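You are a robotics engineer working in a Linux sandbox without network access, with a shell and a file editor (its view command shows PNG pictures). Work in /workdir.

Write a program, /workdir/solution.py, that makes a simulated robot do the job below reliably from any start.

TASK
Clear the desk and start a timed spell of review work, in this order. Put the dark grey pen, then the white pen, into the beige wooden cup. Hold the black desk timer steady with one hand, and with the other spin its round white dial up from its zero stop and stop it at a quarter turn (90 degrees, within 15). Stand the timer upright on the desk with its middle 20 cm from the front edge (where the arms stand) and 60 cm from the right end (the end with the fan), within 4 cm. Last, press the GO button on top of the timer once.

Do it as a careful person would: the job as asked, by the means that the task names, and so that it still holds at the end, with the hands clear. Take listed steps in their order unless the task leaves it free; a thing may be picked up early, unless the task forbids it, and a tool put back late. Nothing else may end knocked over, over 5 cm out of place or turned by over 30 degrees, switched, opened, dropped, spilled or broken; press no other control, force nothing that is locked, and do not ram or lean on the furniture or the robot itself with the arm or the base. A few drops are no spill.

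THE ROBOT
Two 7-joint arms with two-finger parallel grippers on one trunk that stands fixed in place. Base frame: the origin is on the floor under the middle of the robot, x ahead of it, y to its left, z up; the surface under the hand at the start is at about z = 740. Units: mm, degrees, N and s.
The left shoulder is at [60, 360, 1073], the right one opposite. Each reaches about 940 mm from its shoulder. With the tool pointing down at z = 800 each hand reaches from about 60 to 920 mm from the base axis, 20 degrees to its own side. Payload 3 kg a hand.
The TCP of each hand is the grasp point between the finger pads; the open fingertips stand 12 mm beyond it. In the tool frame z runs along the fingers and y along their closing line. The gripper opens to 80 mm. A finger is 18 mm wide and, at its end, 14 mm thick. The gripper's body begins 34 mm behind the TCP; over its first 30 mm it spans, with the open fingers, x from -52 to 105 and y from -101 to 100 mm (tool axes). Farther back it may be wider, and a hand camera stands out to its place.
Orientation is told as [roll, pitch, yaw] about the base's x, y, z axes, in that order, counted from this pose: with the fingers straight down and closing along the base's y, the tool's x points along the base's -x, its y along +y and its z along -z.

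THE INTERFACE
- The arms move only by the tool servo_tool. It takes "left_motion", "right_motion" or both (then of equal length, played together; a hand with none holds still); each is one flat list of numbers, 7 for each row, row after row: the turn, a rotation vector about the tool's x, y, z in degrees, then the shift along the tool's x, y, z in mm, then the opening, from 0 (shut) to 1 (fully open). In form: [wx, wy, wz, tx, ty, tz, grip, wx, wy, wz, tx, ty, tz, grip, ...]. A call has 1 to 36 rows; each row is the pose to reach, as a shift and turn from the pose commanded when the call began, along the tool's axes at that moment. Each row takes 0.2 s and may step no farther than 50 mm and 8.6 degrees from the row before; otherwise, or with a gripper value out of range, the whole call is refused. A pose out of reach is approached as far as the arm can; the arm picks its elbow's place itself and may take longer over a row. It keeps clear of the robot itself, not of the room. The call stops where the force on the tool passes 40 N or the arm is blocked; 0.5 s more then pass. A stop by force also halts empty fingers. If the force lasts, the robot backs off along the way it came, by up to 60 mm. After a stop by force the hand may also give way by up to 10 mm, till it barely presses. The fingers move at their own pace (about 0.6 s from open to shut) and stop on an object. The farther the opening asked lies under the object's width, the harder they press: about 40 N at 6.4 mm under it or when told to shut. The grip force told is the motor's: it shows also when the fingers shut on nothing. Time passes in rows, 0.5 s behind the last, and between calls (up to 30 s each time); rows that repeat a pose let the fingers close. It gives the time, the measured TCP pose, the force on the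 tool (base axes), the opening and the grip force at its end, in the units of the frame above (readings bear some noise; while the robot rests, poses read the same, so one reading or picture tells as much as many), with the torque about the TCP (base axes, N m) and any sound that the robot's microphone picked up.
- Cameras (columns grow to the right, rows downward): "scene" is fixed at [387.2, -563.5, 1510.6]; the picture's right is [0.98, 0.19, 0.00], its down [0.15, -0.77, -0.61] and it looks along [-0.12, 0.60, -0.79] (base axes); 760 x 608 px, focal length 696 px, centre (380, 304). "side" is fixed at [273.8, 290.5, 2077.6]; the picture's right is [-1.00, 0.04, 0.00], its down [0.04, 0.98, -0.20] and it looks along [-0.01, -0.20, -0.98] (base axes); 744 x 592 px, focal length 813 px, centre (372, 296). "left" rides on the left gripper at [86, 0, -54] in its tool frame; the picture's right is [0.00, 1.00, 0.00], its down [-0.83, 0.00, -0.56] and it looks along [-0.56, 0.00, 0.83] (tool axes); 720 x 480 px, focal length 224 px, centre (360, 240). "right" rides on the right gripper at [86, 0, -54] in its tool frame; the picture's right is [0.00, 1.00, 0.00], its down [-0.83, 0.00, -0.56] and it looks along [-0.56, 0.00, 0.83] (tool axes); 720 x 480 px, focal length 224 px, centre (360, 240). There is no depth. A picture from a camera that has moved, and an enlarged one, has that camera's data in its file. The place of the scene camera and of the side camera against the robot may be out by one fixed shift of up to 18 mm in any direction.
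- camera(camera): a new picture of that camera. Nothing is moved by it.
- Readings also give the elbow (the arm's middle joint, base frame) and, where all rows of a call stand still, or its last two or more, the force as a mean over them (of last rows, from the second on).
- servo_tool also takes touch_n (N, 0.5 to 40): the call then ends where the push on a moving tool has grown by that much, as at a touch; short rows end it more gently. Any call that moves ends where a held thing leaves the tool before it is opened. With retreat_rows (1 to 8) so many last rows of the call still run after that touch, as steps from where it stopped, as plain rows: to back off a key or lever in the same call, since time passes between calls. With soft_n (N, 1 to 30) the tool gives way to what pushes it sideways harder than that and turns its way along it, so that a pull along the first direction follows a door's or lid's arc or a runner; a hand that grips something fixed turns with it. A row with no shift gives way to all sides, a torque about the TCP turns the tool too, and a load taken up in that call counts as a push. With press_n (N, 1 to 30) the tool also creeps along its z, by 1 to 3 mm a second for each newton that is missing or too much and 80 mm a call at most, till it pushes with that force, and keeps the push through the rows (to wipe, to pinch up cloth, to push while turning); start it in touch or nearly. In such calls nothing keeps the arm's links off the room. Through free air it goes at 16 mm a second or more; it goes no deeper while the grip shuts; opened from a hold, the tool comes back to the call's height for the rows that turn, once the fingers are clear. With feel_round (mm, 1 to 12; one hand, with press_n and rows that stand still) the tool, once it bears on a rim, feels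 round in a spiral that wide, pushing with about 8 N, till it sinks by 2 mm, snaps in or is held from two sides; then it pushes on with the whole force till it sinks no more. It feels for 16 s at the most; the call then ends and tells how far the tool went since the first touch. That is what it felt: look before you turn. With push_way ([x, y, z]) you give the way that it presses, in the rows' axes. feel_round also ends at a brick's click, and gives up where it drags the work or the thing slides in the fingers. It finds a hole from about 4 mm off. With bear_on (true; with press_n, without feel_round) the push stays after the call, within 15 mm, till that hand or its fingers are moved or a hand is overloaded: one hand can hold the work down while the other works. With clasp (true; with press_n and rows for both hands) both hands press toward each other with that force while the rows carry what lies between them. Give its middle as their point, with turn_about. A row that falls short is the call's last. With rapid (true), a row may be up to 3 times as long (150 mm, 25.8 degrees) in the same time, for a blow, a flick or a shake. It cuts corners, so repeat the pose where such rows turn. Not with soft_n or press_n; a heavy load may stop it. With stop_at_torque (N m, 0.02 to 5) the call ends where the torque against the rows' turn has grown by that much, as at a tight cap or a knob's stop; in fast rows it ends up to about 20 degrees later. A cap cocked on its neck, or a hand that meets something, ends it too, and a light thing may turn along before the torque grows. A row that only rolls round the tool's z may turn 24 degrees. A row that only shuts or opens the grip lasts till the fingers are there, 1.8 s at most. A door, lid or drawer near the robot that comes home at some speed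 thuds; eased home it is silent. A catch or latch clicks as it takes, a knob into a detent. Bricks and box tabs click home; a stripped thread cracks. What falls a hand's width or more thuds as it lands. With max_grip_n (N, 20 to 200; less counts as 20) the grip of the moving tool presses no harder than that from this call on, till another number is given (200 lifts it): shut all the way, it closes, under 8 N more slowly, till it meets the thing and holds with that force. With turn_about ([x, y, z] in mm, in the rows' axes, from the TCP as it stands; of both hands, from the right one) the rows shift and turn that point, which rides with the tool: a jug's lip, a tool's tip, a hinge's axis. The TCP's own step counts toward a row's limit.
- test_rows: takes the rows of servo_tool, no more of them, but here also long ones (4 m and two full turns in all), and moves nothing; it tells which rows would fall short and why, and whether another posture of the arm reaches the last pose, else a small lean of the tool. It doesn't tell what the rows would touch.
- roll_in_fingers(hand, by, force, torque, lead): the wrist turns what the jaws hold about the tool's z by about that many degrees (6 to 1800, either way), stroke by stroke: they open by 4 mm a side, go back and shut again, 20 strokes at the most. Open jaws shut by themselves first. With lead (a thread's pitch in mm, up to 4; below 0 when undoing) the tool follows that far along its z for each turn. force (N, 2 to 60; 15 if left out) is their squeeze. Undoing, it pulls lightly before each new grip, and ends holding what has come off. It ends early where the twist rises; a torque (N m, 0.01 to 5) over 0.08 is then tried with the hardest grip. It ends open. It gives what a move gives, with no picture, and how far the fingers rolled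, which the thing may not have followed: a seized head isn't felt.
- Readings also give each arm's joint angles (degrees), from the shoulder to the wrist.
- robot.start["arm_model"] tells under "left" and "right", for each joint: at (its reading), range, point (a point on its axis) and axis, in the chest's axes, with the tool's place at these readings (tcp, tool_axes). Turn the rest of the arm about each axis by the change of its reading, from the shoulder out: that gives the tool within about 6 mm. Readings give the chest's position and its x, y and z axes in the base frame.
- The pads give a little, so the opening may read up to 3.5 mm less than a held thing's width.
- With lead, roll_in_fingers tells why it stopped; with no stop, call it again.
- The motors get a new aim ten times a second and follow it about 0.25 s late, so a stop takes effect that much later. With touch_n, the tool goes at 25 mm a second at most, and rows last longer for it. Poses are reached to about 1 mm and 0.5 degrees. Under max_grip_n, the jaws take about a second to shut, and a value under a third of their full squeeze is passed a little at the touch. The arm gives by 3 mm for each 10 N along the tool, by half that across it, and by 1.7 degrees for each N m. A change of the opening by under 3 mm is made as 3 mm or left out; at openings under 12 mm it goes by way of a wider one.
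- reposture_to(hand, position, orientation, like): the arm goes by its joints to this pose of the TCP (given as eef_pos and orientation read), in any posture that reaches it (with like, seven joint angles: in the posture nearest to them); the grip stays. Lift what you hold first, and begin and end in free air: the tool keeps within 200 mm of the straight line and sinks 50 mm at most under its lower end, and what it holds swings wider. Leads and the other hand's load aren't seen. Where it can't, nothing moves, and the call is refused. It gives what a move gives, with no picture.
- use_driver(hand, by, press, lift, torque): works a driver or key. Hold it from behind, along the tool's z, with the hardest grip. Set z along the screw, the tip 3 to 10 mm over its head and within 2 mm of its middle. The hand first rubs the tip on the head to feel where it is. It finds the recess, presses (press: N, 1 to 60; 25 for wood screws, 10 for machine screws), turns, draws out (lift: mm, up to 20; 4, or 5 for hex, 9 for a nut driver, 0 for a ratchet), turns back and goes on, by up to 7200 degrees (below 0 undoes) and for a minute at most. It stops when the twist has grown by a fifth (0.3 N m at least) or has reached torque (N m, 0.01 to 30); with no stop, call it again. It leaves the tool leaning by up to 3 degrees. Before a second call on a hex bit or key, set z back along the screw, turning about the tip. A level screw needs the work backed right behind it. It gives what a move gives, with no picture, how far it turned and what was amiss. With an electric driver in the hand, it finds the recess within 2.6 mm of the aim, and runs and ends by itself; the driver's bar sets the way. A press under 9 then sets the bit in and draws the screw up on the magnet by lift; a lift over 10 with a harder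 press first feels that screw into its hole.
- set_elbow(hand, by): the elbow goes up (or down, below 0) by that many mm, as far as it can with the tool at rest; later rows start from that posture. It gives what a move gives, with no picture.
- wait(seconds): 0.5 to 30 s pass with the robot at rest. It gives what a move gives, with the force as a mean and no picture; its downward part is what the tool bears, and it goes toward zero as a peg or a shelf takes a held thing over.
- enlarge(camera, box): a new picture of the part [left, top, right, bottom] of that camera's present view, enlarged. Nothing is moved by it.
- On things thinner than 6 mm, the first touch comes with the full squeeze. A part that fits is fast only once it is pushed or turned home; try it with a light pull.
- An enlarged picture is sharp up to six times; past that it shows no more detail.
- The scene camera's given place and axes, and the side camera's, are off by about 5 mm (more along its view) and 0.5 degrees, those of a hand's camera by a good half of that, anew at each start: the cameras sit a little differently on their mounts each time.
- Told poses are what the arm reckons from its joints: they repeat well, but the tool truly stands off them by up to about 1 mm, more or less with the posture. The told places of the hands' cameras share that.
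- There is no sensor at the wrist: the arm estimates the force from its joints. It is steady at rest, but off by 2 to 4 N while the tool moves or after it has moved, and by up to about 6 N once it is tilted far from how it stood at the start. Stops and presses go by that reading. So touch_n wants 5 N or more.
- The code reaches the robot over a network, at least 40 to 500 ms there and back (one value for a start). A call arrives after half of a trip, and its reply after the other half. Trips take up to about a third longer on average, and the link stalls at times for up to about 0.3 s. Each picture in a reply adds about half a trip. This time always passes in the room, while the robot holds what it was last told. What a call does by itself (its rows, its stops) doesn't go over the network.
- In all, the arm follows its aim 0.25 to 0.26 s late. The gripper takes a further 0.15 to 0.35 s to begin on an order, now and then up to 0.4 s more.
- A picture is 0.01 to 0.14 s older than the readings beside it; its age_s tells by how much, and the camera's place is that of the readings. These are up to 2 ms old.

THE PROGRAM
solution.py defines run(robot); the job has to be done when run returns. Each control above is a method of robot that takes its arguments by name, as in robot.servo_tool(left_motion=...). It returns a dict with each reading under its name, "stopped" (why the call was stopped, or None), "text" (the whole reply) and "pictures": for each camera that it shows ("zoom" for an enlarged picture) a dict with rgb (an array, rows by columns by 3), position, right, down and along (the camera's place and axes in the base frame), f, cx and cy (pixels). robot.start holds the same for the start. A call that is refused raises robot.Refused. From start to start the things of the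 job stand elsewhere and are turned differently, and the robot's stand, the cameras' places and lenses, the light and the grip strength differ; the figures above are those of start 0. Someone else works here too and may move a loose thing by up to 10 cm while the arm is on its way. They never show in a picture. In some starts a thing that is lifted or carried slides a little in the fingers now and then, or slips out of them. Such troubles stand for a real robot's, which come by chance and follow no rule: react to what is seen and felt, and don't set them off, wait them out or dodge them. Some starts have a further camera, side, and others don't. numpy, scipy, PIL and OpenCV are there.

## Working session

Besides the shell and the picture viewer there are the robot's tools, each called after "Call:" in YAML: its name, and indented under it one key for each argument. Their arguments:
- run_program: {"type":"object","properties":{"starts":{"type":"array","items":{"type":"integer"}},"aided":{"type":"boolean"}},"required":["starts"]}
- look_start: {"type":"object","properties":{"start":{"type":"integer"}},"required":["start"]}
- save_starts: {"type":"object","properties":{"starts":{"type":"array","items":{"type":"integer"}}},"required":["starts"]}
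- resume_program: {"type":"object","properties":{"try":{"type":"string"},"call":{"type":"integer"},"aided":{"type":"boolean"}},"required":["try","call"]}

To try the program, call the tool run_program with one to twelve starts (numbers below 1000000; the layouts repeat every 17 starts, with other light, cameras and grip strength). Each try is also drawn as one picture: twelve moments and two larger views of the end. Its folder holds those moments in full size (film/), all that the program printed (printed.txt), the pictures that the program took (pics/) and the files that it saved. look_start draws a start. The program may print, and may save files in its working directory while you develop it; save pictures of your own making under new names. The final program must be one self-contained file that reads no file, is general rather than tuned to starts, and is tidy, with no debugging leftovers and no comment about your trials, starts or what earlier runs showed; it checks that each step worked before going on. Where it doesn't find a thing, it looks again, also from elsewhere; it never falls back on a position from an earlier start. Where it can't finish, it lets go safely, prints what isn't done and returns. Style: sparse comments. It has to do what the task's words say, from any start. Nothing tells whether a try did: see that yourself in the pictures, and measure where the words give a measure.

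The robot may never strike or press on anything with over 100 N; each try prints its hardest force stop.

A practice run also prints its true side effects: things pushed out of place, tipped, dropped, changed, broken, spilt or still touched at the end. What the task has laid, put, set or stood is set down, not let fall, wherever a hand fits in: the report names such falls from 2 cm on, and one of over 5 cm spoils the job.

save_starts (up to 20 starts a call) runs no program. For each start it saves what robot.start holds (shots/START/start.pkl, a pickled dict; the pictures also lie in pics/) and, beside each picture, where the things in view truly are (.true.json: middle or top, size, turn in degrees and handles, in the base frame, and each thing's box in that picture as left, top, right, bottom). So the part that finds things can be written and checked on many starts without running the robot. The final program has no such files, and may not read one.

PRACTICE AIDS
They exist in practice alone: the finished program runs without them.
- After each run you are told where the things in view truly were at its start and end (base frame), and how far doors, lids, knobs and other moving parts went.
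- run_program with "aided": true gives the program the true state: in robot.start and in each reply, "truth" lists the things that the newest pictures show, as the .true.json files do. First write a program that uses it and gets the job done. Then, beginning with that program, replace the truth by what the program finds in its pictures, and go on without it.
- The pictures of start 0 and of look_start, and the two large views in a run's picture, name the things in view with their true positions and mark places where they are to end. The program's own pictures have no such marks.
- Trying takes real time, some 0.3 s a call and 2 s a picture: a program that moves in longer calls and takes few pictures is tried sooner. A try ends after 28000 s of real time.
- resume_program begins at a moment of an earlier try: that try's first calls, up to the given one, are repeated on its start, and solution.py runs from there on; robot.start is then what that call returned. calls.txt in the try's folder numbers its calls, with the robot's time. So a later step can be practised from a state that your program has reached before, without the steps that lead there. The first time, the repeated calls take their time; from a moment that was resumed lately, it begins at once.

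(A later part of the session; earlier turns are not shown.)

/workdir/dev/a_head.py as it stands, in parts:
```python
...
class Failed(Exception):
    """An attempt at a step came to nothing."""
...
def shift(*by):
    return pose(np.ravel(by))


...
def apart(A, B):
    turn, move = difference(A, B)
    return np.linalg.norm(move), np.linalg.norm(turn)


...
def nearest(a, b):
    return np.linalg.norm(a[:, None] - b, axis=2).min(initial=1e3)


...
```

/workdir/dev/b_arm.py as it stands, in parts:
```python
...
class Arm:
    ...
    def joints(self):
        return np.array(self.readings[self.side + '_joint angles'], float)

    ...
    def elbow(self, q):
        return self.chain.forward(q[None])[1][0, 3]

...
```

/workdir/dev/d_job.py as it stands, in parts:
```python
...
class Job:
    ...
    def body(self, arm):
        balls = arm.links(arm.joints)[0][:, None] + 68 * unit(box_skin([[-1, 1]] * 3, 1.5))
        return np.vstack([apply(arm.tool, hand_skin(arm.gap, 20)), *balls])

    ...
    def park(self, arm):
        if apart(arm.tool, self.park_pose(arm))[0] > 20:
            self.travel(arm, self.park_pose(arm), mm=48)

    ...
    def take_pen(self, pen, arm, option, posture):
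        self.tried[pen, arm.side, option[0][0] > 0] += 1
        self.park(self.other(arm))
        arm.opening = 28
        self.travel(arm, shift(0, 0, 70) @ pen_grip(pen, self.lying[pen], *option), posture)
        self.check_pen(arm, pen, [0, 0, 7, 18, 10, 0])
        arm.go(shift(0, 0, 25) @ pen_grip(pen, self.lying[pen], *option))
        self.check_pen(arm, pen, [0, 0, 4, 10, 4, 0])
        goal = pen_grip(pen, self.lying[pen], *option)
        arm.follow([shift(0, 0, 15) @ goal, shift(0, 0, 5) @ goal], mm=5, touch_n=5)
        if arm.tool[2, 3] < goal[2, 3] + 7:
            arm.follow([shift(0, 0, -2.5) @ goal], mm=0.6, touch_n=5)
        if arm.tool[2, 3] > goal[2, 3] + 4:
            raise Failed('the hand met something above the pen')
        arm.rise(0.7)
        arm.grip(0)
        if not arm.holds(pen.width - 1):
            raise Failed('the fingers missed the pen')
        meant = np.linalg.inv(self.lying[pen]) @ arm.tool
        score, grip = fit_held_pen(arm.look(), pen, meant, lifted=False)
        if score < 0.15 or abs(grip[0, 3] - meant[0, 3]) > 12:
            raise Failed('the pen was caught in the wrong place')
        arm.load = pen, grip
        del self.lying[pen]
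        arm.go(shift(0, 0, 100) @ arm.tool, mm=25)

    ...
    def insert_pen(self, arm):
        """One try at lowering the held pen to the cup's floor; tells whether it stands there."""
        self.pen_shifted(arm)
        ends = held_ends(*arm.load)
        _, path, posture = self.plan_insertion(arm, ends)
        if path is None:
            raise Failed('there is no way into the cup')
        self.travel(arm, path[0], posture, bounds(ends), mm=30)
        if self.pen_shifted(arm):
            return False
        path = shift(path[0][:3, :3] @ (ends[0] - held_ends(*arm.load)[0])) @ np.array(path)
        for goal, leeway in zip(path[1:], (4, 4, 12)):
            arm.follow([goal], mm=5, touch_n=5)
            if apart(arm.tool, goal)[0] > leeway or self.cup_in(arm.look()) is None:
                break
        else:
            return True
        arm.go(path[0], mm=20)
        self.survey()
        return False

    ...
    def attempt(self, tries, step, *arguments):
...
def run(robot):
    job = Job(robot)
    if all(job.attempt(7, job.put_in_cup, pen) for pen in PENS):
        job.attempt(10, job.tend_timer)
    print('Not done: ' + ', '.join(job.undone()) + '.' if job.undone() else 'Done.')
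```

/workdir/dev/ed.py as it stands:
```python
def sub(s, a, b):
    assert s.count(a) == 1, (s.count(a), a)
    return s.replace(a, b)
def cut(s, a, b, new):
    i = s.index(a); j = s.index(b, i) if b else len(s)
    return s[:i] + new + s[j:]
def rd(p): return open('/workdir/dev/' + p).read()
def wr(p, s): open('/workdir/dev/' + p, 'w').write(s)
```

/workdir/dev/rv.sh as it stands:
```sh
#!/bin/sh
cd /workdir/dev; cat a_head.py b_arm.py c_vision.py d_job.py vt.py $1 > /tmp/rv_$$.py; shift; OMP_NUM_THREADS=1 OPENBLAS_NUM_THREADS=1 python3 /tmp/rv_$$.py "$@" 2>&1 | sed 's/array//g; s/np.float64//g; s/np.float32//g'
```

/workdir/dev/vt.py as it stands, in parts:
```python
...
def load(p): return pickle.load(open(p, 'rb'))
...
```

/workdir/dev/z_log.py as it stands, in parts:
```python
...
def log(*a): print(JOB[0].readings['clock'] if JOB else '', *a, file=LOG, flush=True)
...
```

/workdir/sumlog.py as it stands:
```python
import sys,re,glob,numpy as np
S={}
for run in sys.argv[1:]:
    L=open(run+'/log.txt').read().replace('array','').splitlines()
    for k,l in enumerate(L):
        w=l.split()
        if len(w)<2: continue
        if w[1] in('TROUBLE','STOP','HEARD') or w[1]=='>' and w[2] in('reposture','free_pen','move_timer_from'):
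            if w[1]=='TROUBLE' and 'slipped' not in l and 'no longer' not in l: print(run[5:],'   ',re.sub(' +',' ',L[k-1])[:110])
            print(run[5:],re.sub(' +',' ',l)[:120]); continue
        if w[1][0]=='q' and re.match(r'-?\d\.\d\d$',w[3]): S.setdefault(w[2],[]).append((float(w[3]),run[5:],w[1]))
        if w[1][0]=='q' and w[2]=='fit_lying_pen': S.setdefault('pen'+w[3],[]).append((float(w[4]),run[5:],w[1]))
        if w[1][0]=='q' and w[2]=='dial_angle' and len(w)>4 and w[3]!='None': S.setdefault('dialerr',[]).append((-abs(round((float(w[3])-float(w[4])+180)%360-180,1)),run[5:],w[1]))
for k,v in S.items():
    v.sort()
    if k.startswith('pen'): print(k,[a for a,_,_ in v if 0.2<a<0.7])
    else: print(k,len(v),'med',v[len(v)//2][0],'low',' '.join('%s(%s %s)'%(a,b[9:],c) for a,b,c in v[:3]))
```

```bash
cd /workdir; python3 - <<'E'
import glob,re,os,collections
T=collections.defaultdict(list)
for d in sorted(glob.glob('runs/0*')):
    n,s=re.match(r'runs/(\d+)_start(\d+)',d).groups()
    if int(n) in (19,20,22,23): continue
    txt=open(d+'/log.txt').read() if os.path.exists(d+'/log.txt') else open(d+'/printed.txt').read()
    calls=len(open(d+'/calls.txt').readlines())
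    if calls<40: continue
    T[int(s)].append('%s:%d'%(n,len([l for l in txt.splitlines() if 'left the tool' in l])))
for s in sorted(T): print(s,' '.join(T[s]))
E
grep -h "left the tool" runs/00*/printed.txt runs/01[0-3]*/*.txt | cut -c1-170 | head -40
```

```text
0 003:1 006:0 008:0 014:2
1 007:0 015:0
2 005:0 007:0 015:0
3 007:0 015:0
4 008:0 015:0 017:0 018:0
5 008:0 009:1 015:0
6 009:1 015:1
7 009:0 016:0
8 009:3 016:0
9 010:0 016:1
10 010:0 016:0
11 010:1 016:1
12 013:0 017:0
13 013:0 018:0 021:1
14 013:0 018:1
15 013:0 018:0
16 013:1 018:3
22 010:0
23 013:0
25 010:0 016:0
100 021:0
101 021:2
102 021:1
103 021:1
104 021:0
105 021:1
106 021:2
right err [   0.15   -0.59 -137.1 ] [-0.05  0.    0.09] F [0.1, 1.3, 0.9] T [-0.24, 0.11, 0.1] gap 0.0 31.4 q [44.7, 26.1, 0.0, 122.1, -25.8, 56.3, -27.1] stopped in row 
left err [ -0.43  -0.28 -12.7 ] [-0.25 -0.1  -0.09] F [-0.6, 1.2, -0.4] T [-0.28, 0.02, -0.13] gap 18.1 0.0 q [44.2, -10.8, 3.1, 158.8, 62.8, 28.1, 69.6] stopped in row 7
left err [0.  0.1 0.3] [-0.1  0.4 -0.2] F [0.3, 0.9, 1.2] T [-0.03, 0.08, -0.16] gap 15.8 0.0 q [133.8, 30.5, -72.7, 146.1, 54.4, 37.0, 93.9] stopped in row 2 (left hand)
STATE stopped in row 2 (left hand): the held thing left the tool; the commanded pose is now the measured one
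23.1 STOP left [429.5 363.4 856.7] [1.4, -1.8, -2.1] {} stopped in row 7 (left hand): the held thing left the tool; the comman [ -3.   6.  -5. 146.  24.  54.  21.]
80.9 STOP right [ 464.6 -160.6  935.3] [0.0, -1.4, 1.1] {} stopped in row 14 (right hand): the held thing left the tool; the comm [  9.   4.   4. 137.  45.  62. -62.]
```

```bash
cd /workdir/dev; cat > v25.py <<'E'
for n in (19,21,22,23,24,25,26):
    d=load(glob.glob(f'/workdir/runs/021_start13/q{n:03d}_*')[0]); print(n,d['side'],d['joints'][0].round(),d['tools'][0][:3,3].round(),d['tools'][0][:3,2].round(2), d['cup'])
E
sh rv.sh v25.py; cd ..; sed -n '52,66p' runs/021_start13/calls.txt | tr '\n' ';'; echo; grep -B8 -A14 "TROUBLE carry" runs/021_start13/log.txt | cut -c1-330; grep -B4 -A2 "met something" runs/021_start105/log.txt | cut -c1-330
```

```text
19 left [  10.   52.   54.   78.    6.   97. -120.] [ 385. -158. 1007.] [-0.8  0.  -0.6] [ 402. -159.  740.]
21 left [  17.   52.   53.   71.   -8.  106. -131.] [ 386. -151. 1009.] [-0.7  0.2 -0.7] [ 402. -159.  740.]
22 left [  18.   56.   51.   70.  -10.  103. -133.] [ 393. -153.  957.] [-0.7  0.2 -0.7] [ 402. -159.  740.]
23 left [ -5. -32.  21. 136.  12.  75.  10.] [ 430.  220. 1149.] [-0.  0. -1.] [ 402. -159.  740.]
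24 right [ -5. -32.  21. 136.  12.  75.  10.] [ 430.  220. 1149.] [-0.  0. -1.] [ 402. -159.  740.]
25 left [ -5. -32.  21. 136.  12.  75.  10.] [ 430.  220. 1149.] [-0.  0. -1.] [ 401.5 -157.4  740. ]
26 left [   6.   91.  112.   68.  -61.  129. -106.] [ 427. -112. 1038.] [-0.6  0.2 -0.8] [ 401.5 -157.4  740. ]
52 78.9 s camera;53 81.4 s servo_tool;54 83.3 s servo_tool;55 88.3 s servo_tool;56 90.3 s servo_tool;57 93.5 s servo_tool;58 93.5 s camera;59 93.6 s camera;60 95.4 s camera;61 100.8 s servo_tool;62 105.2 s servo_tool;63 106.4 s servo_tool;64 107.2 s servo_tool;65 107.2 s camera;66 111.1 s servo_tool;
262.5 q57 find_clutter 242
262.5 > take_timer left  
271.8 q58 fit_timer 0.80 [2.8 0.5] [ 0.   0.   0.2  2.2  1.2 -0.3]
273.4 q59 fit_timer 0.78 [0.  0.2] [ 0.   0.   0.4  2.2  1.2 -0.3]
276.3 q60 fit_timer 0.74 [1.4 0.1] [ 0.   0.   0.3  0.9  1.4 -0.3]
278.2 q61 fit_held_timer 0.75 [2.3 0.6] [ 0.3 -0.   0.2  1.1  1.3 -0.2]
278.2 > carry left 
289.0 q62 fit_held_timer 0.69 [17.6  1.1] [-0.7 -0.2 -0.1 -0.6 -0.5 -0.1]
291.8 TROUBLE carry the left arm did not get through: the arm fell short [array([537.1, 155. , 817.4]), array([ 339.3, -719.8, 1139.6])] [44.9, 80.0] [array([ -6.,  24.,  23., 134.,  81.,  29., -27.]), array([-37., -19., -14., 128.,  -5.,  70., -48.])]
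291.8 > let_go
293.3 q63 fit_held_timer 0.69 [0.3 1.2] [ 0.4 -0.4  0.3 -0.8  1.4 -0.2]
293.3 > set_down_timer left
297.8 q64 fit_held_timer 0.86 [0.2 1. ] [ 0.3  0.3  0.1 -1.4  0.2  0.1]
301.3 q65 fit_held_timer 0.85 [0.5 0.7] [-0.1 -0.1 -0.  -1.2 -0.   0.9]
307.7 > tend_timer
312.9 q67 find_timer 0.65 [540.1  93.9 740. ] 40 up 1.0 [ 0.   0.   0.5 -0.6 -0.9 -0.3]
312.9 q67 find_cup 0.49 [ 401.1 -157.5] [ 1.1 -1.5]
312.9 q67 find_clutter 258
312.9 > take_timer left  
321.9 q68 fit_timer 0.84 [1.1 0.1] [ 0.   0.   0.4 -0.4  0.2 -0.3]
323.5 q69 fit_timer 0.84 [0.5 0.3] [ 0.   0.   0.2 -0.9  0.2 -0.3]
326.4 q70 fit_timer 0.78 [0.6 0.1] [ 0.   0.   0.1 -1.4 -0.1 -0.3]
328.4 q71 fit_held_timer 0.82 [0.8 1. ] [ 0.4  0.1  0.3 -1.2  1.2  0.2]
129.5 q34 find_clutter 251
129.5 > take_pen white pen right (32, 30) 
140.6 q35 fit_lying_pen 122.0 0.84 [ 338.7 -145.9] -120 [0.4 1.  0.  0.6]
142.6 q36 fit_lying_pen 122.0 0.77 [ 338.4 -146.7] -120 [1.3 1.3 0.  0.6]
144.6 TROUBLE take_pen the hand met something above the pen [array([ 339.8,  720.3, 1139.6]), array([ 352.8, -121.8,  768.3])] [79.5, 28.1] [array([ -7., -24., -39., 128., -16.,  72., -39.]), array([ 30.,  24.,  11., 138., -18.,  49.,  -3.])]
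144.6 > let_go
149.2 > put_in_cup white pen
```

View /workdir/runs/021_start13/film.png

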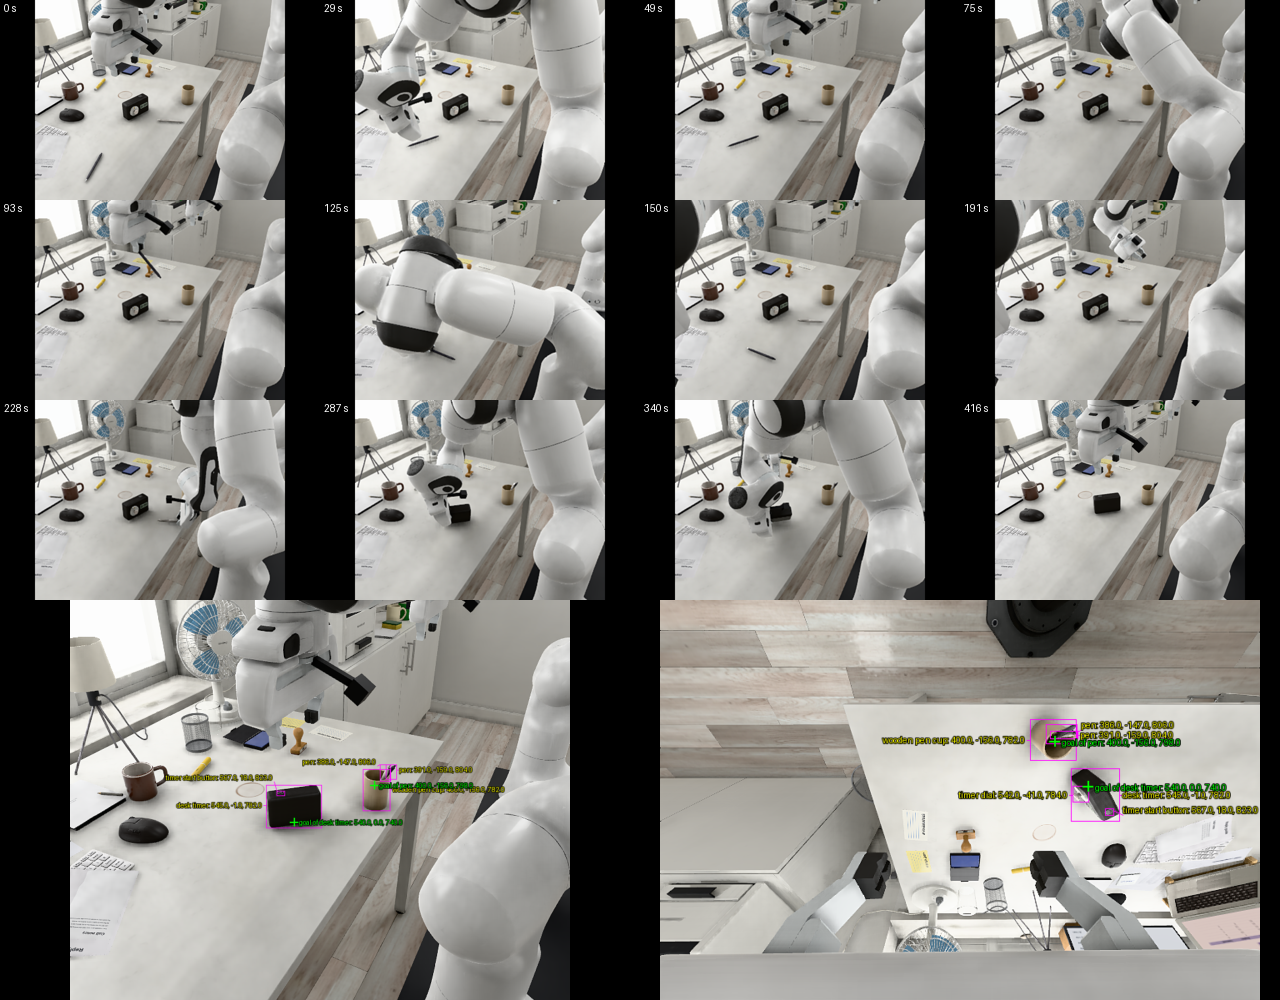

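```bash
cd /workdir/dev; python3 - <<'E'
from ed import *
s=rd('d_job.py')
s=sub(s,"""            raise Failed('there is no way into the cup')
""","""            raise Failed('there is no way into the cup')
        self.park(self.other(arm))
""")
s=sub(s,"arm.follow([shift(0, 0, 15) @ goal, shift(0, 0, 5) @ goal], mm=5, touch_n=5)","arm.follow([shift(0, 0, 15) @ goal, shift(0, 0, 5) @ goal], mm=5, touch_n=7)")
s=sub(s,"job.attempt(7, job.put_in_cup, pen)","job.attempt(10, job.put_in_cup, pen)")
wr('d_job.py',s)
z=rd('z_log.py')
z+='''
_follow = Arm.follow
def follow(arm, path, **k):
    r = _follow(arm, path, **k)
    fr = sys._getframe(1)
    if fr.f_code.co_name == 'go': fr = fr.f_back
    if r: log('SHORT', fr.f_code.co_name, arm.side, r[:48], 'touch', k.get('touch_n'), 'mm', k.get('mm'), 'left %.1f' % apart(arm.tool, path[-1])[0], np.array(arm.readings[arm.side + '_force']), arm.joints.round())
    other = JOB[0].other(arm)
    gap = nearest(JOB[0].body(arm), JOB[0].body(other))
    if gap < 60 and fr.f_code.co_name not in ('turn_dial',): log('NEAR', fr.f_code.co_name, round(gap))
    if arm.elbow(arm.joints)[2] < 1150: log('ELBOW', fr.f_code.co_name, arm.side, arm.elbow(arm.joints).round(), arm.joints.round())
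    return r
Arm.follow = follow
'''
wr('z_log.py',z)
E
sh build.sh a_head.py b_arm.py c_vision.py d_job.py z_log.py; cd /tmp; python3 -c "import sys; sys.path.insert(0,'/workdir'); import solution"
```

```text
(no output)
```

Call:
run_program:
  starts: [107,108,109,110,111,112,113,114,115,116]
  aided: true

```text
start 107: the program ran to its end; ended at 283 s after 131 calls; force stops 0; side effects: none; picture: runs/024_start107/film.png
truly, at the start (base frame, mm): pen middle [547.0, 253.0, 744.0], turned 109.0 degrees; wooden pen cup middle [446.0, -281.0, 782.0], turned -171.0 degrees; pen middle [385.0, 31.0, 745.0], turned -139.0 degrees; desk timer middle [509.0, 81.0, 782.0], turned -43.0 degrees; timer dial middle [469.0, 79.0, 784.0], turned to 0.0 degrees (shut 0.0, open 300.0); desk front strip top [420.0, 250.0, 740.0], turned -90.0 degrees; timer start button middle [531.0, 61.0, 823.0], slid to -0.0 (shut 0.0, open 2.0); rubber stamp middle [670.0, -380.0, 779.0], turned -85.0 degrees; right arrow key middle [724.0, 260.0, 746.0], slid to -0.0 (shut 0.0, open 1.0); note sheet middle [702.0, 369.0, 749.0], its own corners [[685.0, 261.0, 743.0], [803.0, 326.0, 752.0], [719.0, 477.0, 752.0], [602.0, 411.0, 741.0]], 100% lying open; right shift key middle [743.0, 261.0, 747.0], slid to -0.0 (shut 0.0, open 1.0); up arrow key middle [741.0, 283.0, 747.0], slid to -0.0 (shut 0.0, open 1.0); booklet middle [693.0, 382.0, 747.0], its own corners [[689.0, 256.0, 743.0], [696.0, 260.0, 745.0], [584.0, 438.0, 740.0], [578.0, 434.0, 740.0]], 52% lying open; enter key middle [762.0, 268.0, 748.0], slid to -0.0 (shut 0.0, open 1.0); quote key middle [759.0, 294.0, 748.0], slid to -0.0 (shut 0.0, open 1.0)
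truly, at the end (base frame, mm): pen middle [439.0, -287.0, 804.0], turned -138.0 degrees; wooden pen cup middle [446.0, -281.0, 782.0], turned -171.0 degrees; pen middle [429.0, -280.0, 804.0], turned -121.0 degrees; desk timer middle [491.0, -46.0, 782.0], turned 40.0 degrees; timer dial middle [487.0, -86.0, 784.0], turned to 87.3 degrees (shut 0.0, open 300.0); desk front strip top [420.0, 250.0, 740.0], turned -90.0 degrees; timer start button middle [514.0, -27.0, 823.0], slid to -0.0 (shut 0.0, open 2.0)
truly, parts that move: timer dial turns from 0 (shut) to 300 (open) degrees: 0 at the start, 0 to 87.3 on the way, 87.3 at the end; timer start button slides from 0 (shut) to 2 (open) mm: -0 at the start, -0 to 1.4 on the way, -0 at the end; right arrow key slides from 0 (shut) to 1 (open) mm: -0 at the start, -0 to -0 on the way, -0 at the end; right shift key slides from 0 (shut) to 1 (open) mm: -0 at the start, -0 to -0 on the way, -0 at the end; up arrow key slides from 0 (shut) to 1 (open) mm: -0 at the start, -0 to -0 on the way, -0 at the end; enter key slides from 0 (shut) to 1 (open) mm: -0 at the start, -0 to -0 on the way, -0 at the end; quote key slides from 0 (shut) to 1 (open) mm: -0 at the start, -0 to -0 on the way, -0 at the end; left bracket key slides from 0 (shut) to 1 (open) mm: -0 at the start, -0 to -0 on the way, -0 at the end
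Done.

start 108: the program ran to its end; ended at 237 s after 123 calls; force stops 0; side effects: none; picture: runs/024_start108/film.png
truly, at the start (base frame, mm): pen middle [406.0, 200.0, 744.0], turned 152.0 degrees; wooden pen cup middle [458.0, -176.0, 782.0], turned -90.0 degrees; pen middle [337.0, -337.0, 745.0], turned -52.0 degrees; desk timer middle [519.0, -61.0, 782.0], turned 83.0 degrees; timer dial middle [544.0, -92.0, 784.0], turned to 0.0 degrees (shut 0.0, open 300.0); desk front strip top [420.0, 250.0, 740.0], turned -90.0 degrees; timer start button middle [522.0, -31.0, 823.0], slid to -0.0 (shut 0.0, open 2.0); rubber stamp middle [670.0, -380.0, 779.0], turned -85.0 degrees; index card middle [640.0, -540.0, 740.0], turned -6.0 degrees
truly, at the end (base frame, mm): pen middle [456.0, -188.0, 807.0], turned 103.0 degrees; wooden pen cup middle [458.0, -176.0, 782.0], turned -90.0 degrees; pen middle [451.0, -169.0, 800.0], turned -171.0 degrees; desk timer middle [488.0, -48.0, 782.0], turned 40.0 degrees; timer dial middle [484.0, -88.0, 784.0], turned to 90.1 degrees (shut 0.0, open 300.0); desk front strip top [420.0, 250.0, 740.0], turned -90.0 degrees; timer start button middle [511.0, -29.0, 823.0], slid to -0.0 (shut 0.0, open 2.0)
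truly, parts that move: timer dial turns from 0 (shut) to 300 (open) degrees: 0 at the start, 0 to 90.1 on the way, 90.1 at the end; timer start button slides from 0 (shut) to 2 (open) mm: -0 at the start, -0 to 1.4 on the way, -0 at the end; right arrow key slides from 0 (shut) to 1 (open) mm: -0 at the start, -0 to -0 on the way, -0 at the end; down arrow key slides from 0 (shut) to 1 (open) mm: -0 at the start, -0 to -0 on the way, -0 at the end; right shift key slides from 0 (shut) to 1 (open) mm: -0 at the start, -0 to -0 on the way, -0 at the end; up arrow key slides from 0 (shut) to 1 (open) mm: -0 at the start, -0 to -0 on the way, -0 at the end; enter key slides from 0 (shut) to 1 (open) mm: -0 at the start, -0 to -0 on the way, -0 at the end; quote key slides from 0 (shut) to 1 (open) mm: -0 at the start, -0 to -0 on the way, -0 at the end
Done.

start 109: the program ran to its end; ended at 417 s after 212 calls; force stops 0; side effects: none; picture: runs/024_start109/film.png
truly, at the start (base frame, mm): pen middle [428.0, 318.0, 744.0], turned 88.0 degrees; wooden pen cup middle [538.0, -280.0, 782.0], turned -3.0 degrees; pen middle [383.0, -307.0, 745.0], turned -94.0 degrees; desk timer middle [515.0, -76.0, 782.0], turned -20.0 degrees; timer dial middle [479.0, -93.0, 784.0], turned to 0.0 degrees (shut 0.0, open 300.0); desk front strip top [420.0, 250.0, 740.0], turned -90.0 degrees; timer start button middle [543.0, -86.0, 823.0], slid to -0.0 (shut 0.0, open 2.0); rubber stamp middle [670.0, -380.0, 779.0], turned -85.0 degrees
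truly, at the end (base frame, mm): pen middle [528.0, -293.0, 811.0], turned 61.0 degrees; wooden pen cup middle [538.0, -280.0, 782.0], turned -3.0 degrees; pen middle [528.0, -279.0, 800.0], turned -125.0 degrees; desk timer middle [490.0, -50.0, 782.0], turned 40.0 degrees; timer dial middle [487.0, -89.0, 784.0], turned to 88.5 degrees (shut 0.0, open 300.0); desk front strip top [420.0, 250.0, 740.0], turned -90.0 degrees; timer start button middle [513.0, -31.0, 823.0], slid to -0.0 (shut 0.0, open 2.0); rubber stamp middle [670.0, -380.0, 779.0], turned -85.0 degrees
truly, parts that move: timer dial turns from 0 (shut) to 300 (open) degrees: 0 at the start, 0 to 88.6 on the way, 88.5 at the end; timer start button slides from 0 (shut) to 2 (open) mm: -0 at the start, -0 to 1.3 on the way, -0 at the end; down arrow key slides from 0 (shut) to 1 (open) mm: -0 at the start, -0 to -0 on the way, -0 at the end; right arrow key slides from 0 (shut) to 1 (open) mm: -0 at the start, -0 to -0 on the way, -0 at the end; up arrow key slides from 0 (shut) to 1 (open) mm: -0 at the start, -0 to -0 on the way, -0 at the end; right shift key slides from 0 (shut) to 1 (open) mm: -0 at the start, -0 to -0 on the way, -0 at the end; quote key slides from 0 (shut) to 1 (open) mm: -0 at the start, -0 to -0 on the way, -0 at the end; enter key slides from 0 (shut) to 1 (open) mm: -0 at the start, -0 to -0 on the way, -0 at the end
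Setback: the pen does not go in.
Done.

start 110: the program ran to its end; ended at 273 s after 140 calls; force stops 0; side effects: none; picture: runs/024_start110/film.png
truly, at the start (base frame, mm): pen middle [418.0, 339.0, 744.0], turned -170.0 degrees; wooden pen cup middle [429.0, -288.0, 782.0], turned -165.0 degrees; pen middle [349.0, 25.0, 745.0], turned 100.0 degrees; desk timer middle [375.0, -127.0, 782.0], turned 80.0 degrees; timer dial middle [398.0, -159.0, 784.0], turned to 0.0 degrees (shut 0.0, open 300.0); desk front strip top [370.0, 250.0, 740.0], turned -90.0 degrees; timer start button middle [380.0, -97.0, 823.0], slid to -0.0 (shut 0.0, open 2.0); rubber stamp middle [620.0, -380.0, 779.0], turned -85.0 degrees; index card middle [590.0, -540.0, 740.0], turned -6.0 degrees; ink pad middle [754.0, -380.0, 746.0], turned -90.0 degrees; right arrow key middle [674.0, 260.0, 746.0], slid to -0.0 (shut 0.0, open 1.0); computer mouse middle [725.0, 156.0, 758.0], turned -77.0 degrees; left mouse button middle [755.0, 160.0, 771.0], slid to -0.0 (shut 0.0, open 1.0); down arrow key middle [672.0, 281.0, 746.0], slid to -0.0 (shut 0.0, open 1.0); right shift key middle [693.0, 262.0, 747.0], slid to -0.0 (shut 0.0, open 1.0); up arrow key middle [691.0, 283.0, 747.0], slid to -0.0 (shut 0.0, open 1.0)
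truly, at the end (base frame, mm): pen middle [416.0, -300.0, 811.0], turned 41.0 degrees; wooden pen cup middle [429.0, -288.0, 782.0], turned -165.0 degrees; pen middle [411.0, -290.0, 805.0], turned -124.0 degrees; desk timer middle [440.0, -50.0, 782.0], turned 40.0 degrees; timer dial middle [437.0, -89.0, 784.0], turned to 88.4 degrees (shut 0.0, open 300.0); desk front strip top [370.0, 250.0, 740.0], turned -90.0 degrees; timer start button middle [463.0, -30.0, 823.0], slid to -0.0 (shut 0.0, open 2.0); rubber stamp middle [620.0, -380.0, 779.0], turned -85.0 degrees
truly, parts that move: timer dial turns from 0 (shut) to 300 (open) degrees: 0 at the start, 0 to 88.5 on the way, 88.4 at the end; timer start button slides from 0 (shut) to 2 (open) mm: -0 at the start, -0 to 1.3 on the way, -0 at the end; right arrow key slides from 0 (shut) to 1 (open) mm: -0 at the start, -0 to -0 on the way, -0 at the end; left mouse button slides from 0 (shut) to 1 (open) mm: -0 at the start, -0 to -0 on the way, -0 at the end; down arrow key slides from 0 (shut) to 1 (open) mm: -0 at the start, -0 to -0 on the way, -0 at the end; right shift key slides from 0 (shut) to 1 (open) mm: -0 at the start, -0 to -0 on the way, -0 at the end; up arrow key slides from 0 (shut) to 1 (open) mm: -0 at the start, -0 to -0 on the way, -0 at the end; letter z key slides from 0 (shut) to 1 (open) mm: -0 at the start, -0 to -0 on the way, -0 at the end
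Setback: the white pen is not where it was.
Done.

start 111: the program ran to its end; ended at 327 s after 156 calls; force stops 0; side effects: none; picture: runs/024_start111/film.png
truly, at the start (base frame, mm): pen middle [408.0, 218.0, 744.0], turned 13.0 degrees; wooden pen cup middle [363.0, -58.0, 782.0], turned 114.0 degrees; pen middle [342.0, -226.0, 745.0], turned -121.0 degrees; desk timer middle [438.0, 319.0, 782.0], turned -129.0 degrees; timer dial middle [434.0, 358.0, 784.0], turned to 0.0 degrees (shut 0.0, open 300.0); desk front strip top [420.0, 250.0, 740.0], turned -90.0 degrees; timer start button middle [419.0, 296.0, 823.0], slid to -0.0 (shut 0.0, open 2.0); mouse back button middle [766.0, 179.0, 767.0], slid to -0.0 (shut 0.0, open 1.0); computer mouse middle [775.0, 156.0, 758.0], turned -77.0 degrees; mouse forward button middle [781.0, 182.0, 767.0], slid to -0.0 (shut 0.0, open 1.0); left mouse button middle [805.0, 160.0, 771.0], slid to -0.0 (shut 0.0, open 1.0); right mouse button middle [810.0, 139.0, 763.0], slid to -0.0 (shut 0.0, open 1.0); right arrow key middle [724.0, 260.0, 746.0], slid to -0.0 (shut 0.0, open 1.0); right shift key middle [743.0, 261.0, 747.0], slid to -0.0 (shut 0.0, open 1.0)
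truly, at the end (base frame, mm): pen middle [357.0, -42.0, 811.0], turned -63.0 degrees; wooden pen cup middle [363.0, -58.0, 782.0], turned 114.0 degrees; pen middle [350.0, -50.0, 805.0], turned -64.0 degrees; desk timer middle [486.0, -51.0, 782.0], turned 21.0 degrees; timer dial middle [470.0, -87.0, 784.0], turned to 88.3 degrees (shut 0.0, open 300.0); desk front strip top [420.0, 250.0, 740.0], turned -90.0 degrees; timer start button middle [515.0, -41.0, 823.0], slid to -0.0 (shut 0.0, open 2.0); rubber stamp middle [670.0, -380.0, 779.0], turned -85.0 degrees
truly, parts that move: timer dial turns from 0 (shut) to 300 (open) degrees: 0 at the start, 0 to 88.3 on the way, 88.3 at the end; timer start button slides from 0 (shut) to 2 (open) mm: -0 at the start, -0 to 1.3 on the way, -0 at the end; mouse back button slides from 0 (shut) to 1 (open) mm: -0 at the start, -0 to -0 on the way, -0 at the end; mouse forward button slides from 0 (shut) to 1 (open) mm: -0 at the start, -0 to -0 on the way, -0 at the end; left mouse button slides from 0 (shut) to 1 (open) mm: -0 at the start, -0 to -0 on the way, -0 at the end; right mouse button slides from 0 (shut) to 1 (open) mm: -0 at the start, -0 to -0 on the way, -0 at the end; right arrow key slides from 0 (shut) to 1 (open) mm: -0 at the start, -0 to -0 on the way, -0 at the end; right shift key slides from 0 (shut) to 1 (open) mm: -0 at the start, -0 to -0 on the way, -0 at the end
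Setback: the timer is not where it was.
Done.

start 112: the program ran to its end; ended at 266 s after 145 calls; force stops 0; side effects: none; picture: runs/024_start112/film.png
truly, at the start (base frame, mm): pen middle [399.0, 495.0, 744.0], turned 14.0 degrees; wooden pen cup middle [348.0, -134.0, 782.0], turned 43.0 degrees; pen middle [424.0, -272.0, 745.0], turned 116.0 degrees; desk timer middle [544.0, 12.0, 782.0], turned -173.0 degrees; timer dial middle [568.0, 43.0, 784.0], turned to 0.0 degrees (shut 0.0, open 300.0); desk front strip top [420.0, 250.0, 740.0], turned -90.0 degrees; timer start button middle [514.0, 8.0, 823.0], slid to -0.0 (shut 0.0, open 2.0); booklet middle [693.0, 382.0, 747.0], its own corners [[689.0, 256.0, 743.0], [696.0, 260.0, 745.0], [584.0, 438.0, 740.0], [578.0, 434.0, 740.0]], 52% lying open; note sheet middle [702.0, 369.0, 749.0], its own corners [[685.0, 261.0, 743.0], [803.0, 326.0, 752.0], [719.0, 477.0, 752.0], [602.0, 411.0, 741.0]], 100% lying open; right arrow key middle [724.0, 260.0, 746.0], slid to -0.0 (shut 0.0, open 1.0); up arrow key middle [741.0, 283.0, 747.0], slid to -0.0 (shut 0.0, open 1.0); right shift key middle [743.0, 261.0, 747.0], slid to -0.0 (shut 0.0, open 1.0); quote key middle [759.0, 294.0, 748.0], slid to -0.0 (shut 0.0, open 1.0); rubber stamp middle [670.0, -380.0, 779.0], turned -85.0 degrees; function key middle [703.0, 489.0, 746.0], slid to -0.0 (shut 0.0, open 1.0); letter f key middle [747.0, 426.0, 748.0], slid to -0.0 (shut 0.0, open 1.0)
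truly, at the end (base frame, mm): pen middle [340.0, -128.0, 804.0], turned 158.0 degrees; wooden pen cup middle [348.0, -134.0, 782.0], turned 43.0 degrees; pen middle [334.0, -137.0, 805.0], turned -26.0 degrees; desk timer middle [494.0, -51.0, 782.0], turned 0.0 degrees; timer dial middle [466.0, -79.0, 784.0], turned to 91.6 degrees (shut 0.0, open 300.0); desk front strip top [420.0, 250.0, 740.0], turned -90.0 degrees; timer start button middle [524.0, -51.0, 823.0], slid to -0.0 (shut 0.0, open 2.0); rubber stamp middle [670.0, -380.0, 779.0], turned -85.0 degrees
truly, parts that move: timer dial turns from 0 (shut) to 300 (open) degrees: 0 at the start, 0 to 91.6 on the way, 91.6 at the end; timer start button slides from 0 (shut) to 2 (open) mm: -0 at the start, -0 to 1.3 on the way, -0 at the end; right arrow key slides from 0 (shut) to 1 (open) mm: -0 at the start, -0 to -0 on the way, -0 at the end; up arrow key slides from 0 (shut) to 1 (open) mm: -0 at the start, -0 to -0 on the way, -0 at the end; right shift key slides from 0 (shut) to 1 (open) mm: -0 at the start, -0 to -0 on the way, -0 at the end; quote key slides from 0 (shut) to 1 (open) mm: -0 at the start, -0 to -0 on the way, -0 at the end; function key slides from 0 (shut) to 1 (open) mm: -0 at the start, -0 to -0 on the way, -0 at the end; letter f key slides from 0 (shut) to 1 (open) mm: -0 at the start, -0 to -0 on the way, -0 at the end
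Setback: the dark grey pen is not where it was.
Done.

start 113: the program ran to its end; ended at 271 s after 126 calls; force stops 0; side effects: none; picture: runs/024_start113/film.png
truly, at the start (base frame, mm): pen middle [401.0, 333.0, 744.0], turned -133.0 degrees; wooden pen cup middle [357.0, -344.0, 782.0], turned -119.0 degrees; pen middle [325.0, -96.0, 745.0], turned -78.0 degrees; desk timer middle [423.0, 127.0, 782.0], turned 64.0 degrees; timer dial middle [436.0, 89.0, 784.0], turned to 0.0 degrees (shut 0.0, open 300.0); desk front strip top [370.0, 250.0, 740.0], turned -90.0 degrees; timer start button middle [436.0, 154.0, 823.0], slid to -0.0 (shut 0.0, open 2.0); rubber stamp middle [620.0, -380.0, 779.0], turned -85.0 degrees; ink pad middle [754.0, -380.0, 746.0], turned -90.0 degrees; right arrow key middle [674.0, 260.0, 746.0], slid to -0.0 (shut 0.0, open 1.0); note sheet middle [652.0, 369.0, 749.0], its own corners [[635.0, 261.0, 743.0], [753.0, 326.0, 752.0], [669.0, 477.0, 752.0], [552.0, 411.0, 741.0]], 100% lying open; booklet middle [643.0, 382.0, 747.0], its own corners [[639.0, 256.0, 743.0], [646.0, 260.0, 745.0], [534.0, 438.0, 740.0], [528.0, 434.0, 740.0]], 52% lying open; up arrow key middle [691.0, 283.0, 747.0], slid to -0.0 (shut 0.0, open 1.0); right shift key middle [693.0, 261.0, 747.0], slid to -0.0 (shut 0.0, open 1.0); highlighter middle [805.0, -140.0, 749.0], turned -75.0 degrees; enter key middle [712.0, 268.0, 748.0], slid to -0.0 (shut 0.0, open 1.0)
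truly, at the end (base frame, mm): pen middle [343.0, -355.0, 812.0], turned 41.0 degrees; wooden pen cup middle [357.0, -344.0, 782.0], turned -119.0 degrees; pen middle [343.0, -344.0, 805.0], turned 35.0 degrees; desk timer middle [439.0, -47.0, 782.0], turned 40.0 degrees; timer dial middle [435.0, -86.0, 784.0], turned to 88.3 degrees (shut 0.0, open 300.0); desk front strip top [370.0, 250.0, 740.0], turned -90.0 degrees; timer start button middle [462.0, -28.0, 823.0], slid to -0.0 (shut 0.0, open 2.0); rubber stamp middle [620.0, -380.0, 779.0], turned -85.0 degrees
truly, parts that move: timer dial turns from 0 (shut) to 300 (open) degrees: 0 at the start, 0 to 88.3 on the way, 88.3 at the end; timer start button slides from 0 (shut) to 2 (open) mm: -0 at the start, -0 to 1.2 on the way, -0 at the end; right arrow key slides from 0 (shut) to 1 (open) mm: -0 at the start, -0 to -0 on the way, -0 at the end; up arrow key slides from 0 (shut) to 1 (open) mm: -0 at the start, -0 to -0 on the way, -0 at the end; right shift key slides from 0 (shut) to 1 (open) mm: -0 at the start, -0 to -0 on the way, -0 at the end; enter key slides from 0 (shut) to 1 (open) mm: -0 at the start, -0 to -0 on the way, -0 at the end; quote key slides from 0 (shut) to 1 (open) mm: -0 at the start, -0 to -0 on the way, -0 at the end; right bracket key slides from 0 (shut) to 1 (open) mm: -0 at the start, -0 to -0 on the way, -0 at the end
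Done.

start 114: the program ran to its end; ended at 290 s after 147 calls; force stops 0; side effects: none; picture: runs/024_start114/film.png
truly, at the start (base frame, mm): pen middle [413.0, 458.0, 744.0], turned -176.0 degrees; wooden pen cup middle [522.0, -168.0, 782.0], turned 90.0 degrees; pen middle [324.0, -32.0, 745.0], turned -68.0 degrees; desk timer middle [487.0, 207.0, 782.0], turned 54.0 degrees; timer dial middle [493.0, 168.0, 784.0], turned to 0.0 degrees (shut 0.0, open 300.0); desk front strip top [420.0, 300.0, 740.0], turned -90.0 degrees; timer start button middle [505.0, 231.0, 823.0], slid to -0.0 (shut 0.0, open 2.0)
truly, at the end (base frame, mm): pen middle [514.0, -183.0, 811.0], turned 64.0 degrees; wooden pen cup middle [522.0, -168.0, 782.0], turned 90.0 degrees; pen middle [525.0, -184.0, 806.0], turned 56.0 degrees; desk timer middle [487.0, 3.0, 782.0], turned 20.0 degrees; timer dial middle [470.0, -33.0, 784.0], turned to 89.4 degrees (shut 0.0, open 300.0); desk front strip top [420.0, 300.0, 740.0], turned -90.0 degrees; timer start button middle [515.0, 14.0, 823.0], slid to -0.0 (shut 0.0, open 2.0); rubber stamp middle [670.0, -330.0, 779.0], turned -85.0 degrees
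truly, parts that move: timer dial turns from 0 (shut) to 300 (open) degrees: 0 at the start, 0 to 89.4 on the way, 89.4 at the end; timer start button slides from 0 (shut) to 2 (open) mm: -0 at the start, -0 to 1.3 on the way, -0 at the end; left shift key slides from 0 (shut) to 1 (open) mm: -0 at the start, -0 to -0 on the way, -0 at the end; letter d key slides from 0 (shut) to 1 (open) mm: -0 at the start, -0 to -0 on the way, -0 at the end; letter s key slides from 0 (shut) to 1 (open) mm: -0 at the start, -0 to -0 on the way, -0 at the end; letter a key slides from 0 (shut) to 1 (open) mm: -0 at the start, -0 to -0 on the way, -0 at the end; down arrow key slides from 0 (shut) to 1 (open) mm: -0 at the start, -0 to -0 on the way, -0 at the end; caps lock key slides from 0 (shut) to 1 (open) mm: -0 at the start, -0 to -0 on the way, -0 at the end
Setback: it slipped out of the fingers.
Done.

start 115: the program ran to its end; ended at 273 s after 148 calls; force stops 0; side effects: none; picture: runs/024_start115/film.png
truly, at the start (base frame, mm): pen middle [536.0, 389.0, 744.0], turned -74.0 degrees; wooden pen cup middle [400.0, -156.0, 782.0], turned 7.0 degrees; pen middle [405.0, 27.0, 745.0], turned 22.0 degrees; desk timer middle [576.0, 47.0, 782.0], turned -109.0 degrees; timer dial middle [559.0, 83.0, 784.0], turned to 0.0 degrees (shut 0.0, open 300.0); desk front strip top [470.0, 300.0, 740.0], turned -90.0 degrees; timer start button middle [566.0, 19.0, 823.0], slid to -0.0 (shut 0.0, open 2.0); rubber stamp middle [720.0, -330.0, 779.0], turned -85.0 degrees; down arrow key middle [772.0, 331.0, 746.0], slid to -0.0 (shut 0.0, open 1.0); right arrow key middle [774.0, 310.0, 746.0], slid to -0.0 (shut 0.0, open 1.0); note sheet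 middle [752.0, 419.0, 749.0], its own corners [[735.0, 311.0, 743.0], [852.0, 376.0, 752.0], [769.0, 527.0, 752.0], [652.0, 461.0, 741.0]], 100% lying open; booklet middle [743.0, 432.0, 747.0], its own corners [[739.0, 306.0, 743.0], [746.0, 310.0, 745.0], [634.0, 488.0, 740.0], [628.0, 484.0, 740.0]], 52% lying open; up arrow key middle [791.0, 333.0, 747.0], slid to -0.0 (shut 0.0, open 1.0); right shift key middle [793.0, 312.0, 747.0], slid to -0.0 (shut 0.0, open 1.0); mouse back button middle [816.0, 229.0, 767.0], slid to -0.0 (shut 0.0, open 1.0); quote key middle [809.0, 344.0, 748.0], slid to -0.0 (shut 0.0, open 1.0)
truly, at the end (base frame, mm): pen middle [389.0, -158.0, 807.0], turned 2.0 degrees; wooden pen cup middle [400.0, -156.0, 782.0], turned 7.0 degrees; pen middle [386.0, -148.0, 806.0], turned 10.0 degrees; desk timer middle [538.0, 2.0, 782.0], turned 40.0 degrees; timer dial middle [535.0, -38.0, 784.0], turned to 90.1 degrees (shut 0.0, open 300.0); desk front strip top [470.0, 300.0, 740.0], turned -90.0 degrees; timer start button middle [561.0, 21.0, 823.0], slid to -0.0 (shut 0.0, open 2.0)
truly, parts that move: timer dial turns from 0 (shut) to 300 (open) degrees: 0 at the start, 0 to 90.1 on the way, 90.1 at the end; timer start button slides from 0 (shut) to 2 (open) mm: -0 at the start, -0 to 1.3 on the way, -0 at the end; down arrow key slides from 0 (shut) to 1 (open) mm: -0 at the start, -0 to -0 on the way, -0 at the end; right arrow key slides from 0 (shut) to 1 (open) mm: -0 at the start, -0 to -0 on the way, -0 at the end; up arrow key slides from 0 (shut) to 1 (open) mm: -0 at the start, -0 to -0 on the way, -0 at the end; right shift key slides from 0 (shut) to 1 (open) mm: -0 at the start, -0 to -0 on the way, -0 at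 the end; mouse back button slides from 0 (shut) to 1 (open) mm: -0 at the start, -0 to -0 on the way, -0 at the end; quote key slides from 0 (shut) to 1 (open) mm: -0 at the start, -0 to -0 on the way, -0 at the end
Setback: the white pen is not where it was.
Done.

start 116: the program ran to its end; ended at 274 s after 144 calls; force stops 0; side effects: none; picture: runs/024_start116/film.png
truly, at the start (base frame, mm): pen middle [460.0, 408.0, 744.0], turned 172.0 degrees; wooden pen cup middle [281.0, -118.0, 782.0], turned -47.0 degrees; pen middle [376.0, 4.0, 745.0], turned -28.0 degrees; desk timer middle [439.0, 232.0, 782.0], turned -64.0 degrees; timer dial middle [401.0, 245.0, 784.0], turned to 0.0 degrees (shut 0.0, open 300.0); desk front strip top [370.0, 300.0, 740.0], turned -90.0 degrees; timer start button middle [452.0, 205.0, 823.0], slid to -0.0 (shut 0.0, open 2.0); booklet middle [643.0, 432.0, 747.0], its own corners [[639.0, 306.0, 743.0], [646.0, 310.0, 745.0], [534.0, 488.0, 740.0], [528.0, 484.0, 740.0]], 52% lying open; note sheet middle [652.0, 419.0, 749.0], its own corners [[635.0, 311.0, 743.0], [752.0, 376.0, 752.0], [669.0, 527.0, 752.0], [552.0, 461.0, 741.0]], 100% lying open
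truly, at the end (base frame, mm): pen middle [266.0, -114.0, 810.0], turned -34.0 degrees; wooden pen cup middle [281.0, -118.0, 782.0], turned -47.0 degrees; pen middle [271.0, -104.0, 806.0], turned 159.0 degrees; desk timer middle [439.0, 0.0, 782.0], turned 19.0 degrees; timer dial middle [422.0, -36.0, 784.0], turned to 89.2 degrees (shut 0.0, open 300.0); desk front strip top [370.0, 300.0, 740.0], turned -90.0 degrees; timer start button middle [468.0, 10.0, 823.0], slid to -0.0 (shut 0.0, open 2.0)
truly, parts that move: timer dial turns from 0 (shut) to 300 (open) degrees: 0 at the start, 0 to 89.3 on the way, 89.2 at the end; timer start button slides from 0 (shut) to 2 (open) mm: -0 at the start, -0 to 1.3 on the way, -0 at the end; down arrow key slides from 0 (shut) to 1 (open) mm: -0 at the start, -0 to -0 on the way, -0 at the end; right arrow key slides from 0 (shut) to 1 (open) mm: -0 at the start, -0 to -0 on the way, -0 at the end; up arrow key slides from 0 (shut) to 1 (open) mm: -0 at the start, -0 to -0 on the way, -0 at the end; right shift key slides from 0 (shut) to 1 (open) mm: -0 at the start, -0 to -0 on the way, -0 at the end; quote key slides from 0 (shut) to 1 (open) mm: -0 at the start, -0 to -0 on the way, -0 at the end; control key slides from 0 (shut) to 1 (open) mm: -0 at the start, -0 to -0 on the way, -0 at the end
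Setback: the desk's edges are not seen.
Setback: the desk's edges are not seen.
Done.
```

```bash
cd /workdir; grep -H "SHORT\|NEAR\|ELBOW\|reposture" runs/024_*/log.txt | grep -v "SHORT take_pen.*mm 0.6\|SHORT set_down\|SHORT press_go" | sed 's/runs.024_start//; s/.log.txt//; s/stopped in //; s/  */ /g' | cut -c1-190; echo; grep -h "SHORT take_pen.*mm 0.6" runs/024_*/log.txt | grep -o "left [0-9.]* " | tr '\n' ' '; echo; python3 sumlog.py runs/024_* | grep -v "^024" | cut -c1-200; grep "find_desk\|camera_error" runs/024_start116/log.txt; python3 - <<'E'
import pickle, numpy as np, glob
from PIL import Image
ims=[pickle.load(open(glob.glob('runs/024_start116/q00%d*'%n)[0],'rb'))['rgb'] for n in (1,2,5,6)]
Image.fromarray(np.vstack([np.hstack(ims[:2]),np.hstack(ims[2:])])).save('v/edge.png')
E
```

```text
107:129.9 ELBOW insert_pen left [ 370. 272. 1129.] [ 3. 73. 62. 95. -10. 27. -79.]
107:153.6 > reposture left 
109:107.7 SHORT insert_pen right row 6 (right hand): the force on the touch 5 mm 5 left 28.7 [ 2.3 -0.9 1.5] [ 13. 24. 4. 110. -18. 94. -196.]
109:139.4 SHORT insert_pen right row 6 (right hand): the force on the touch 5 mm 5 left 28.6 [ 0.4 -2.8 1.1] [ 15. 24. 2. 110. -18. 94. -196.]
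109:171.2 SHORT insert_pen right row 6 (right hand): the force on the touch 5 mm 5 left 29.0 [ 2.1 -0.1 0.7] [ 16. 24. 1. 109. -18. 94. -197.]
109:202.4 SHORT insert_pen right row 6 (right hand): the force on the touch 5 mm 5 left 28.9 [ 2.5 -1.2 -0.9] [ 16. 24. 1. 110. -17. 94. -197.]
109:235.7 SHORT lay_pen_down right row 20 (right hand): the force on the touch 5 mm 0.6 left 2.1 [ 3. -1.1 3.7] [ 37. 41. 25. 115. -77. 37. -58.]
109:290.6 ELBOW insert_pen left [ 347. 219. 1142.] [ 16. 67. 44. 74. 18. 43. -98.]
112:74.6 ELBOW put_in_cup left [ 320. 175. 1140.] [ 26. 67. 41. 58. -3. 112. -138.]
115:157.3 > reposture left 

left 1.4  left 1.7  left 2.2  left 2.2  left 2.2  left 2.8  left 2.4  left 2.2  left 2.0  left 2.2  left 2.4  left 2.3  left 1.9  left 2.1  left 2.1  left 2.4  left 1.6  left 2.1  left 2.2  left 2.3  left 1.8  
find_timer 61 med 0.65 low 0.46(113 q17) 0.46(113 q2) 0.49(113 q29)
find_cup 61 med 0.53 low 0.43(112 q35) 0.43(116 q48) 0.44(112 q50)
pen135.0 [0.22, 0.26, 0.39, 0.5, 0.56, 0.57, 0.57, 0.58, 0.6, 0.61, 0.64, 0.66, 0.67, 0.67, 0.67, 0.68]
pen122.0 [0.27, 0.28, 0.28, 0.28, 0.29, 0.31, 0.37, 0.38, 0.4, 0.4, 0.41, 0.41, 0.41, 0.41, 0.41, 0.42, 0.42, 0.42, 0.42, 0.44, 0.45, 0.45, 0.5, 0.5, 0.52, 0.56, 0.58]
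fit_held_pen 85 med 0.53 low 0.31(111 q20) 0.34(114 q30) 0.36(116 q13)
fit_cup 84 med 0.43 low 0.24(115 q13) 0.25(112 q31) 0.26(110 q33)
fit_pen_in_cup 20 med 0.4 low 0.31(115 q14) 0.36(114 q34) 0.36(115 q35)
fit_timer 65 med 0.69 low 0.05(111 q45) 0.5(111 q59) 0.5(112 q54)
fit_held_timer 63 med 0.75 low 0.58(113 q34) 0.6(113 q35) 0.6(113 q38)
fit_dial 31 med 0.75 low 0.49(111 q38) 0.5(111 q35) 0.52(111 q57)
dialerr 31 med -1.9 low -5.6(110 q47) -5.5(112 q43) -4.6(114 q47)
4.5 q1 camera_error [-2.6  0.2  3.4]
4.5 q2 camera_error [ 1.2  2.  -6.3]
4.5 q2 find_desk None
12.5 q4 find_desk None
21.0 q6 find_desk (np.float64(237.0), np.float64(-601.0))
```

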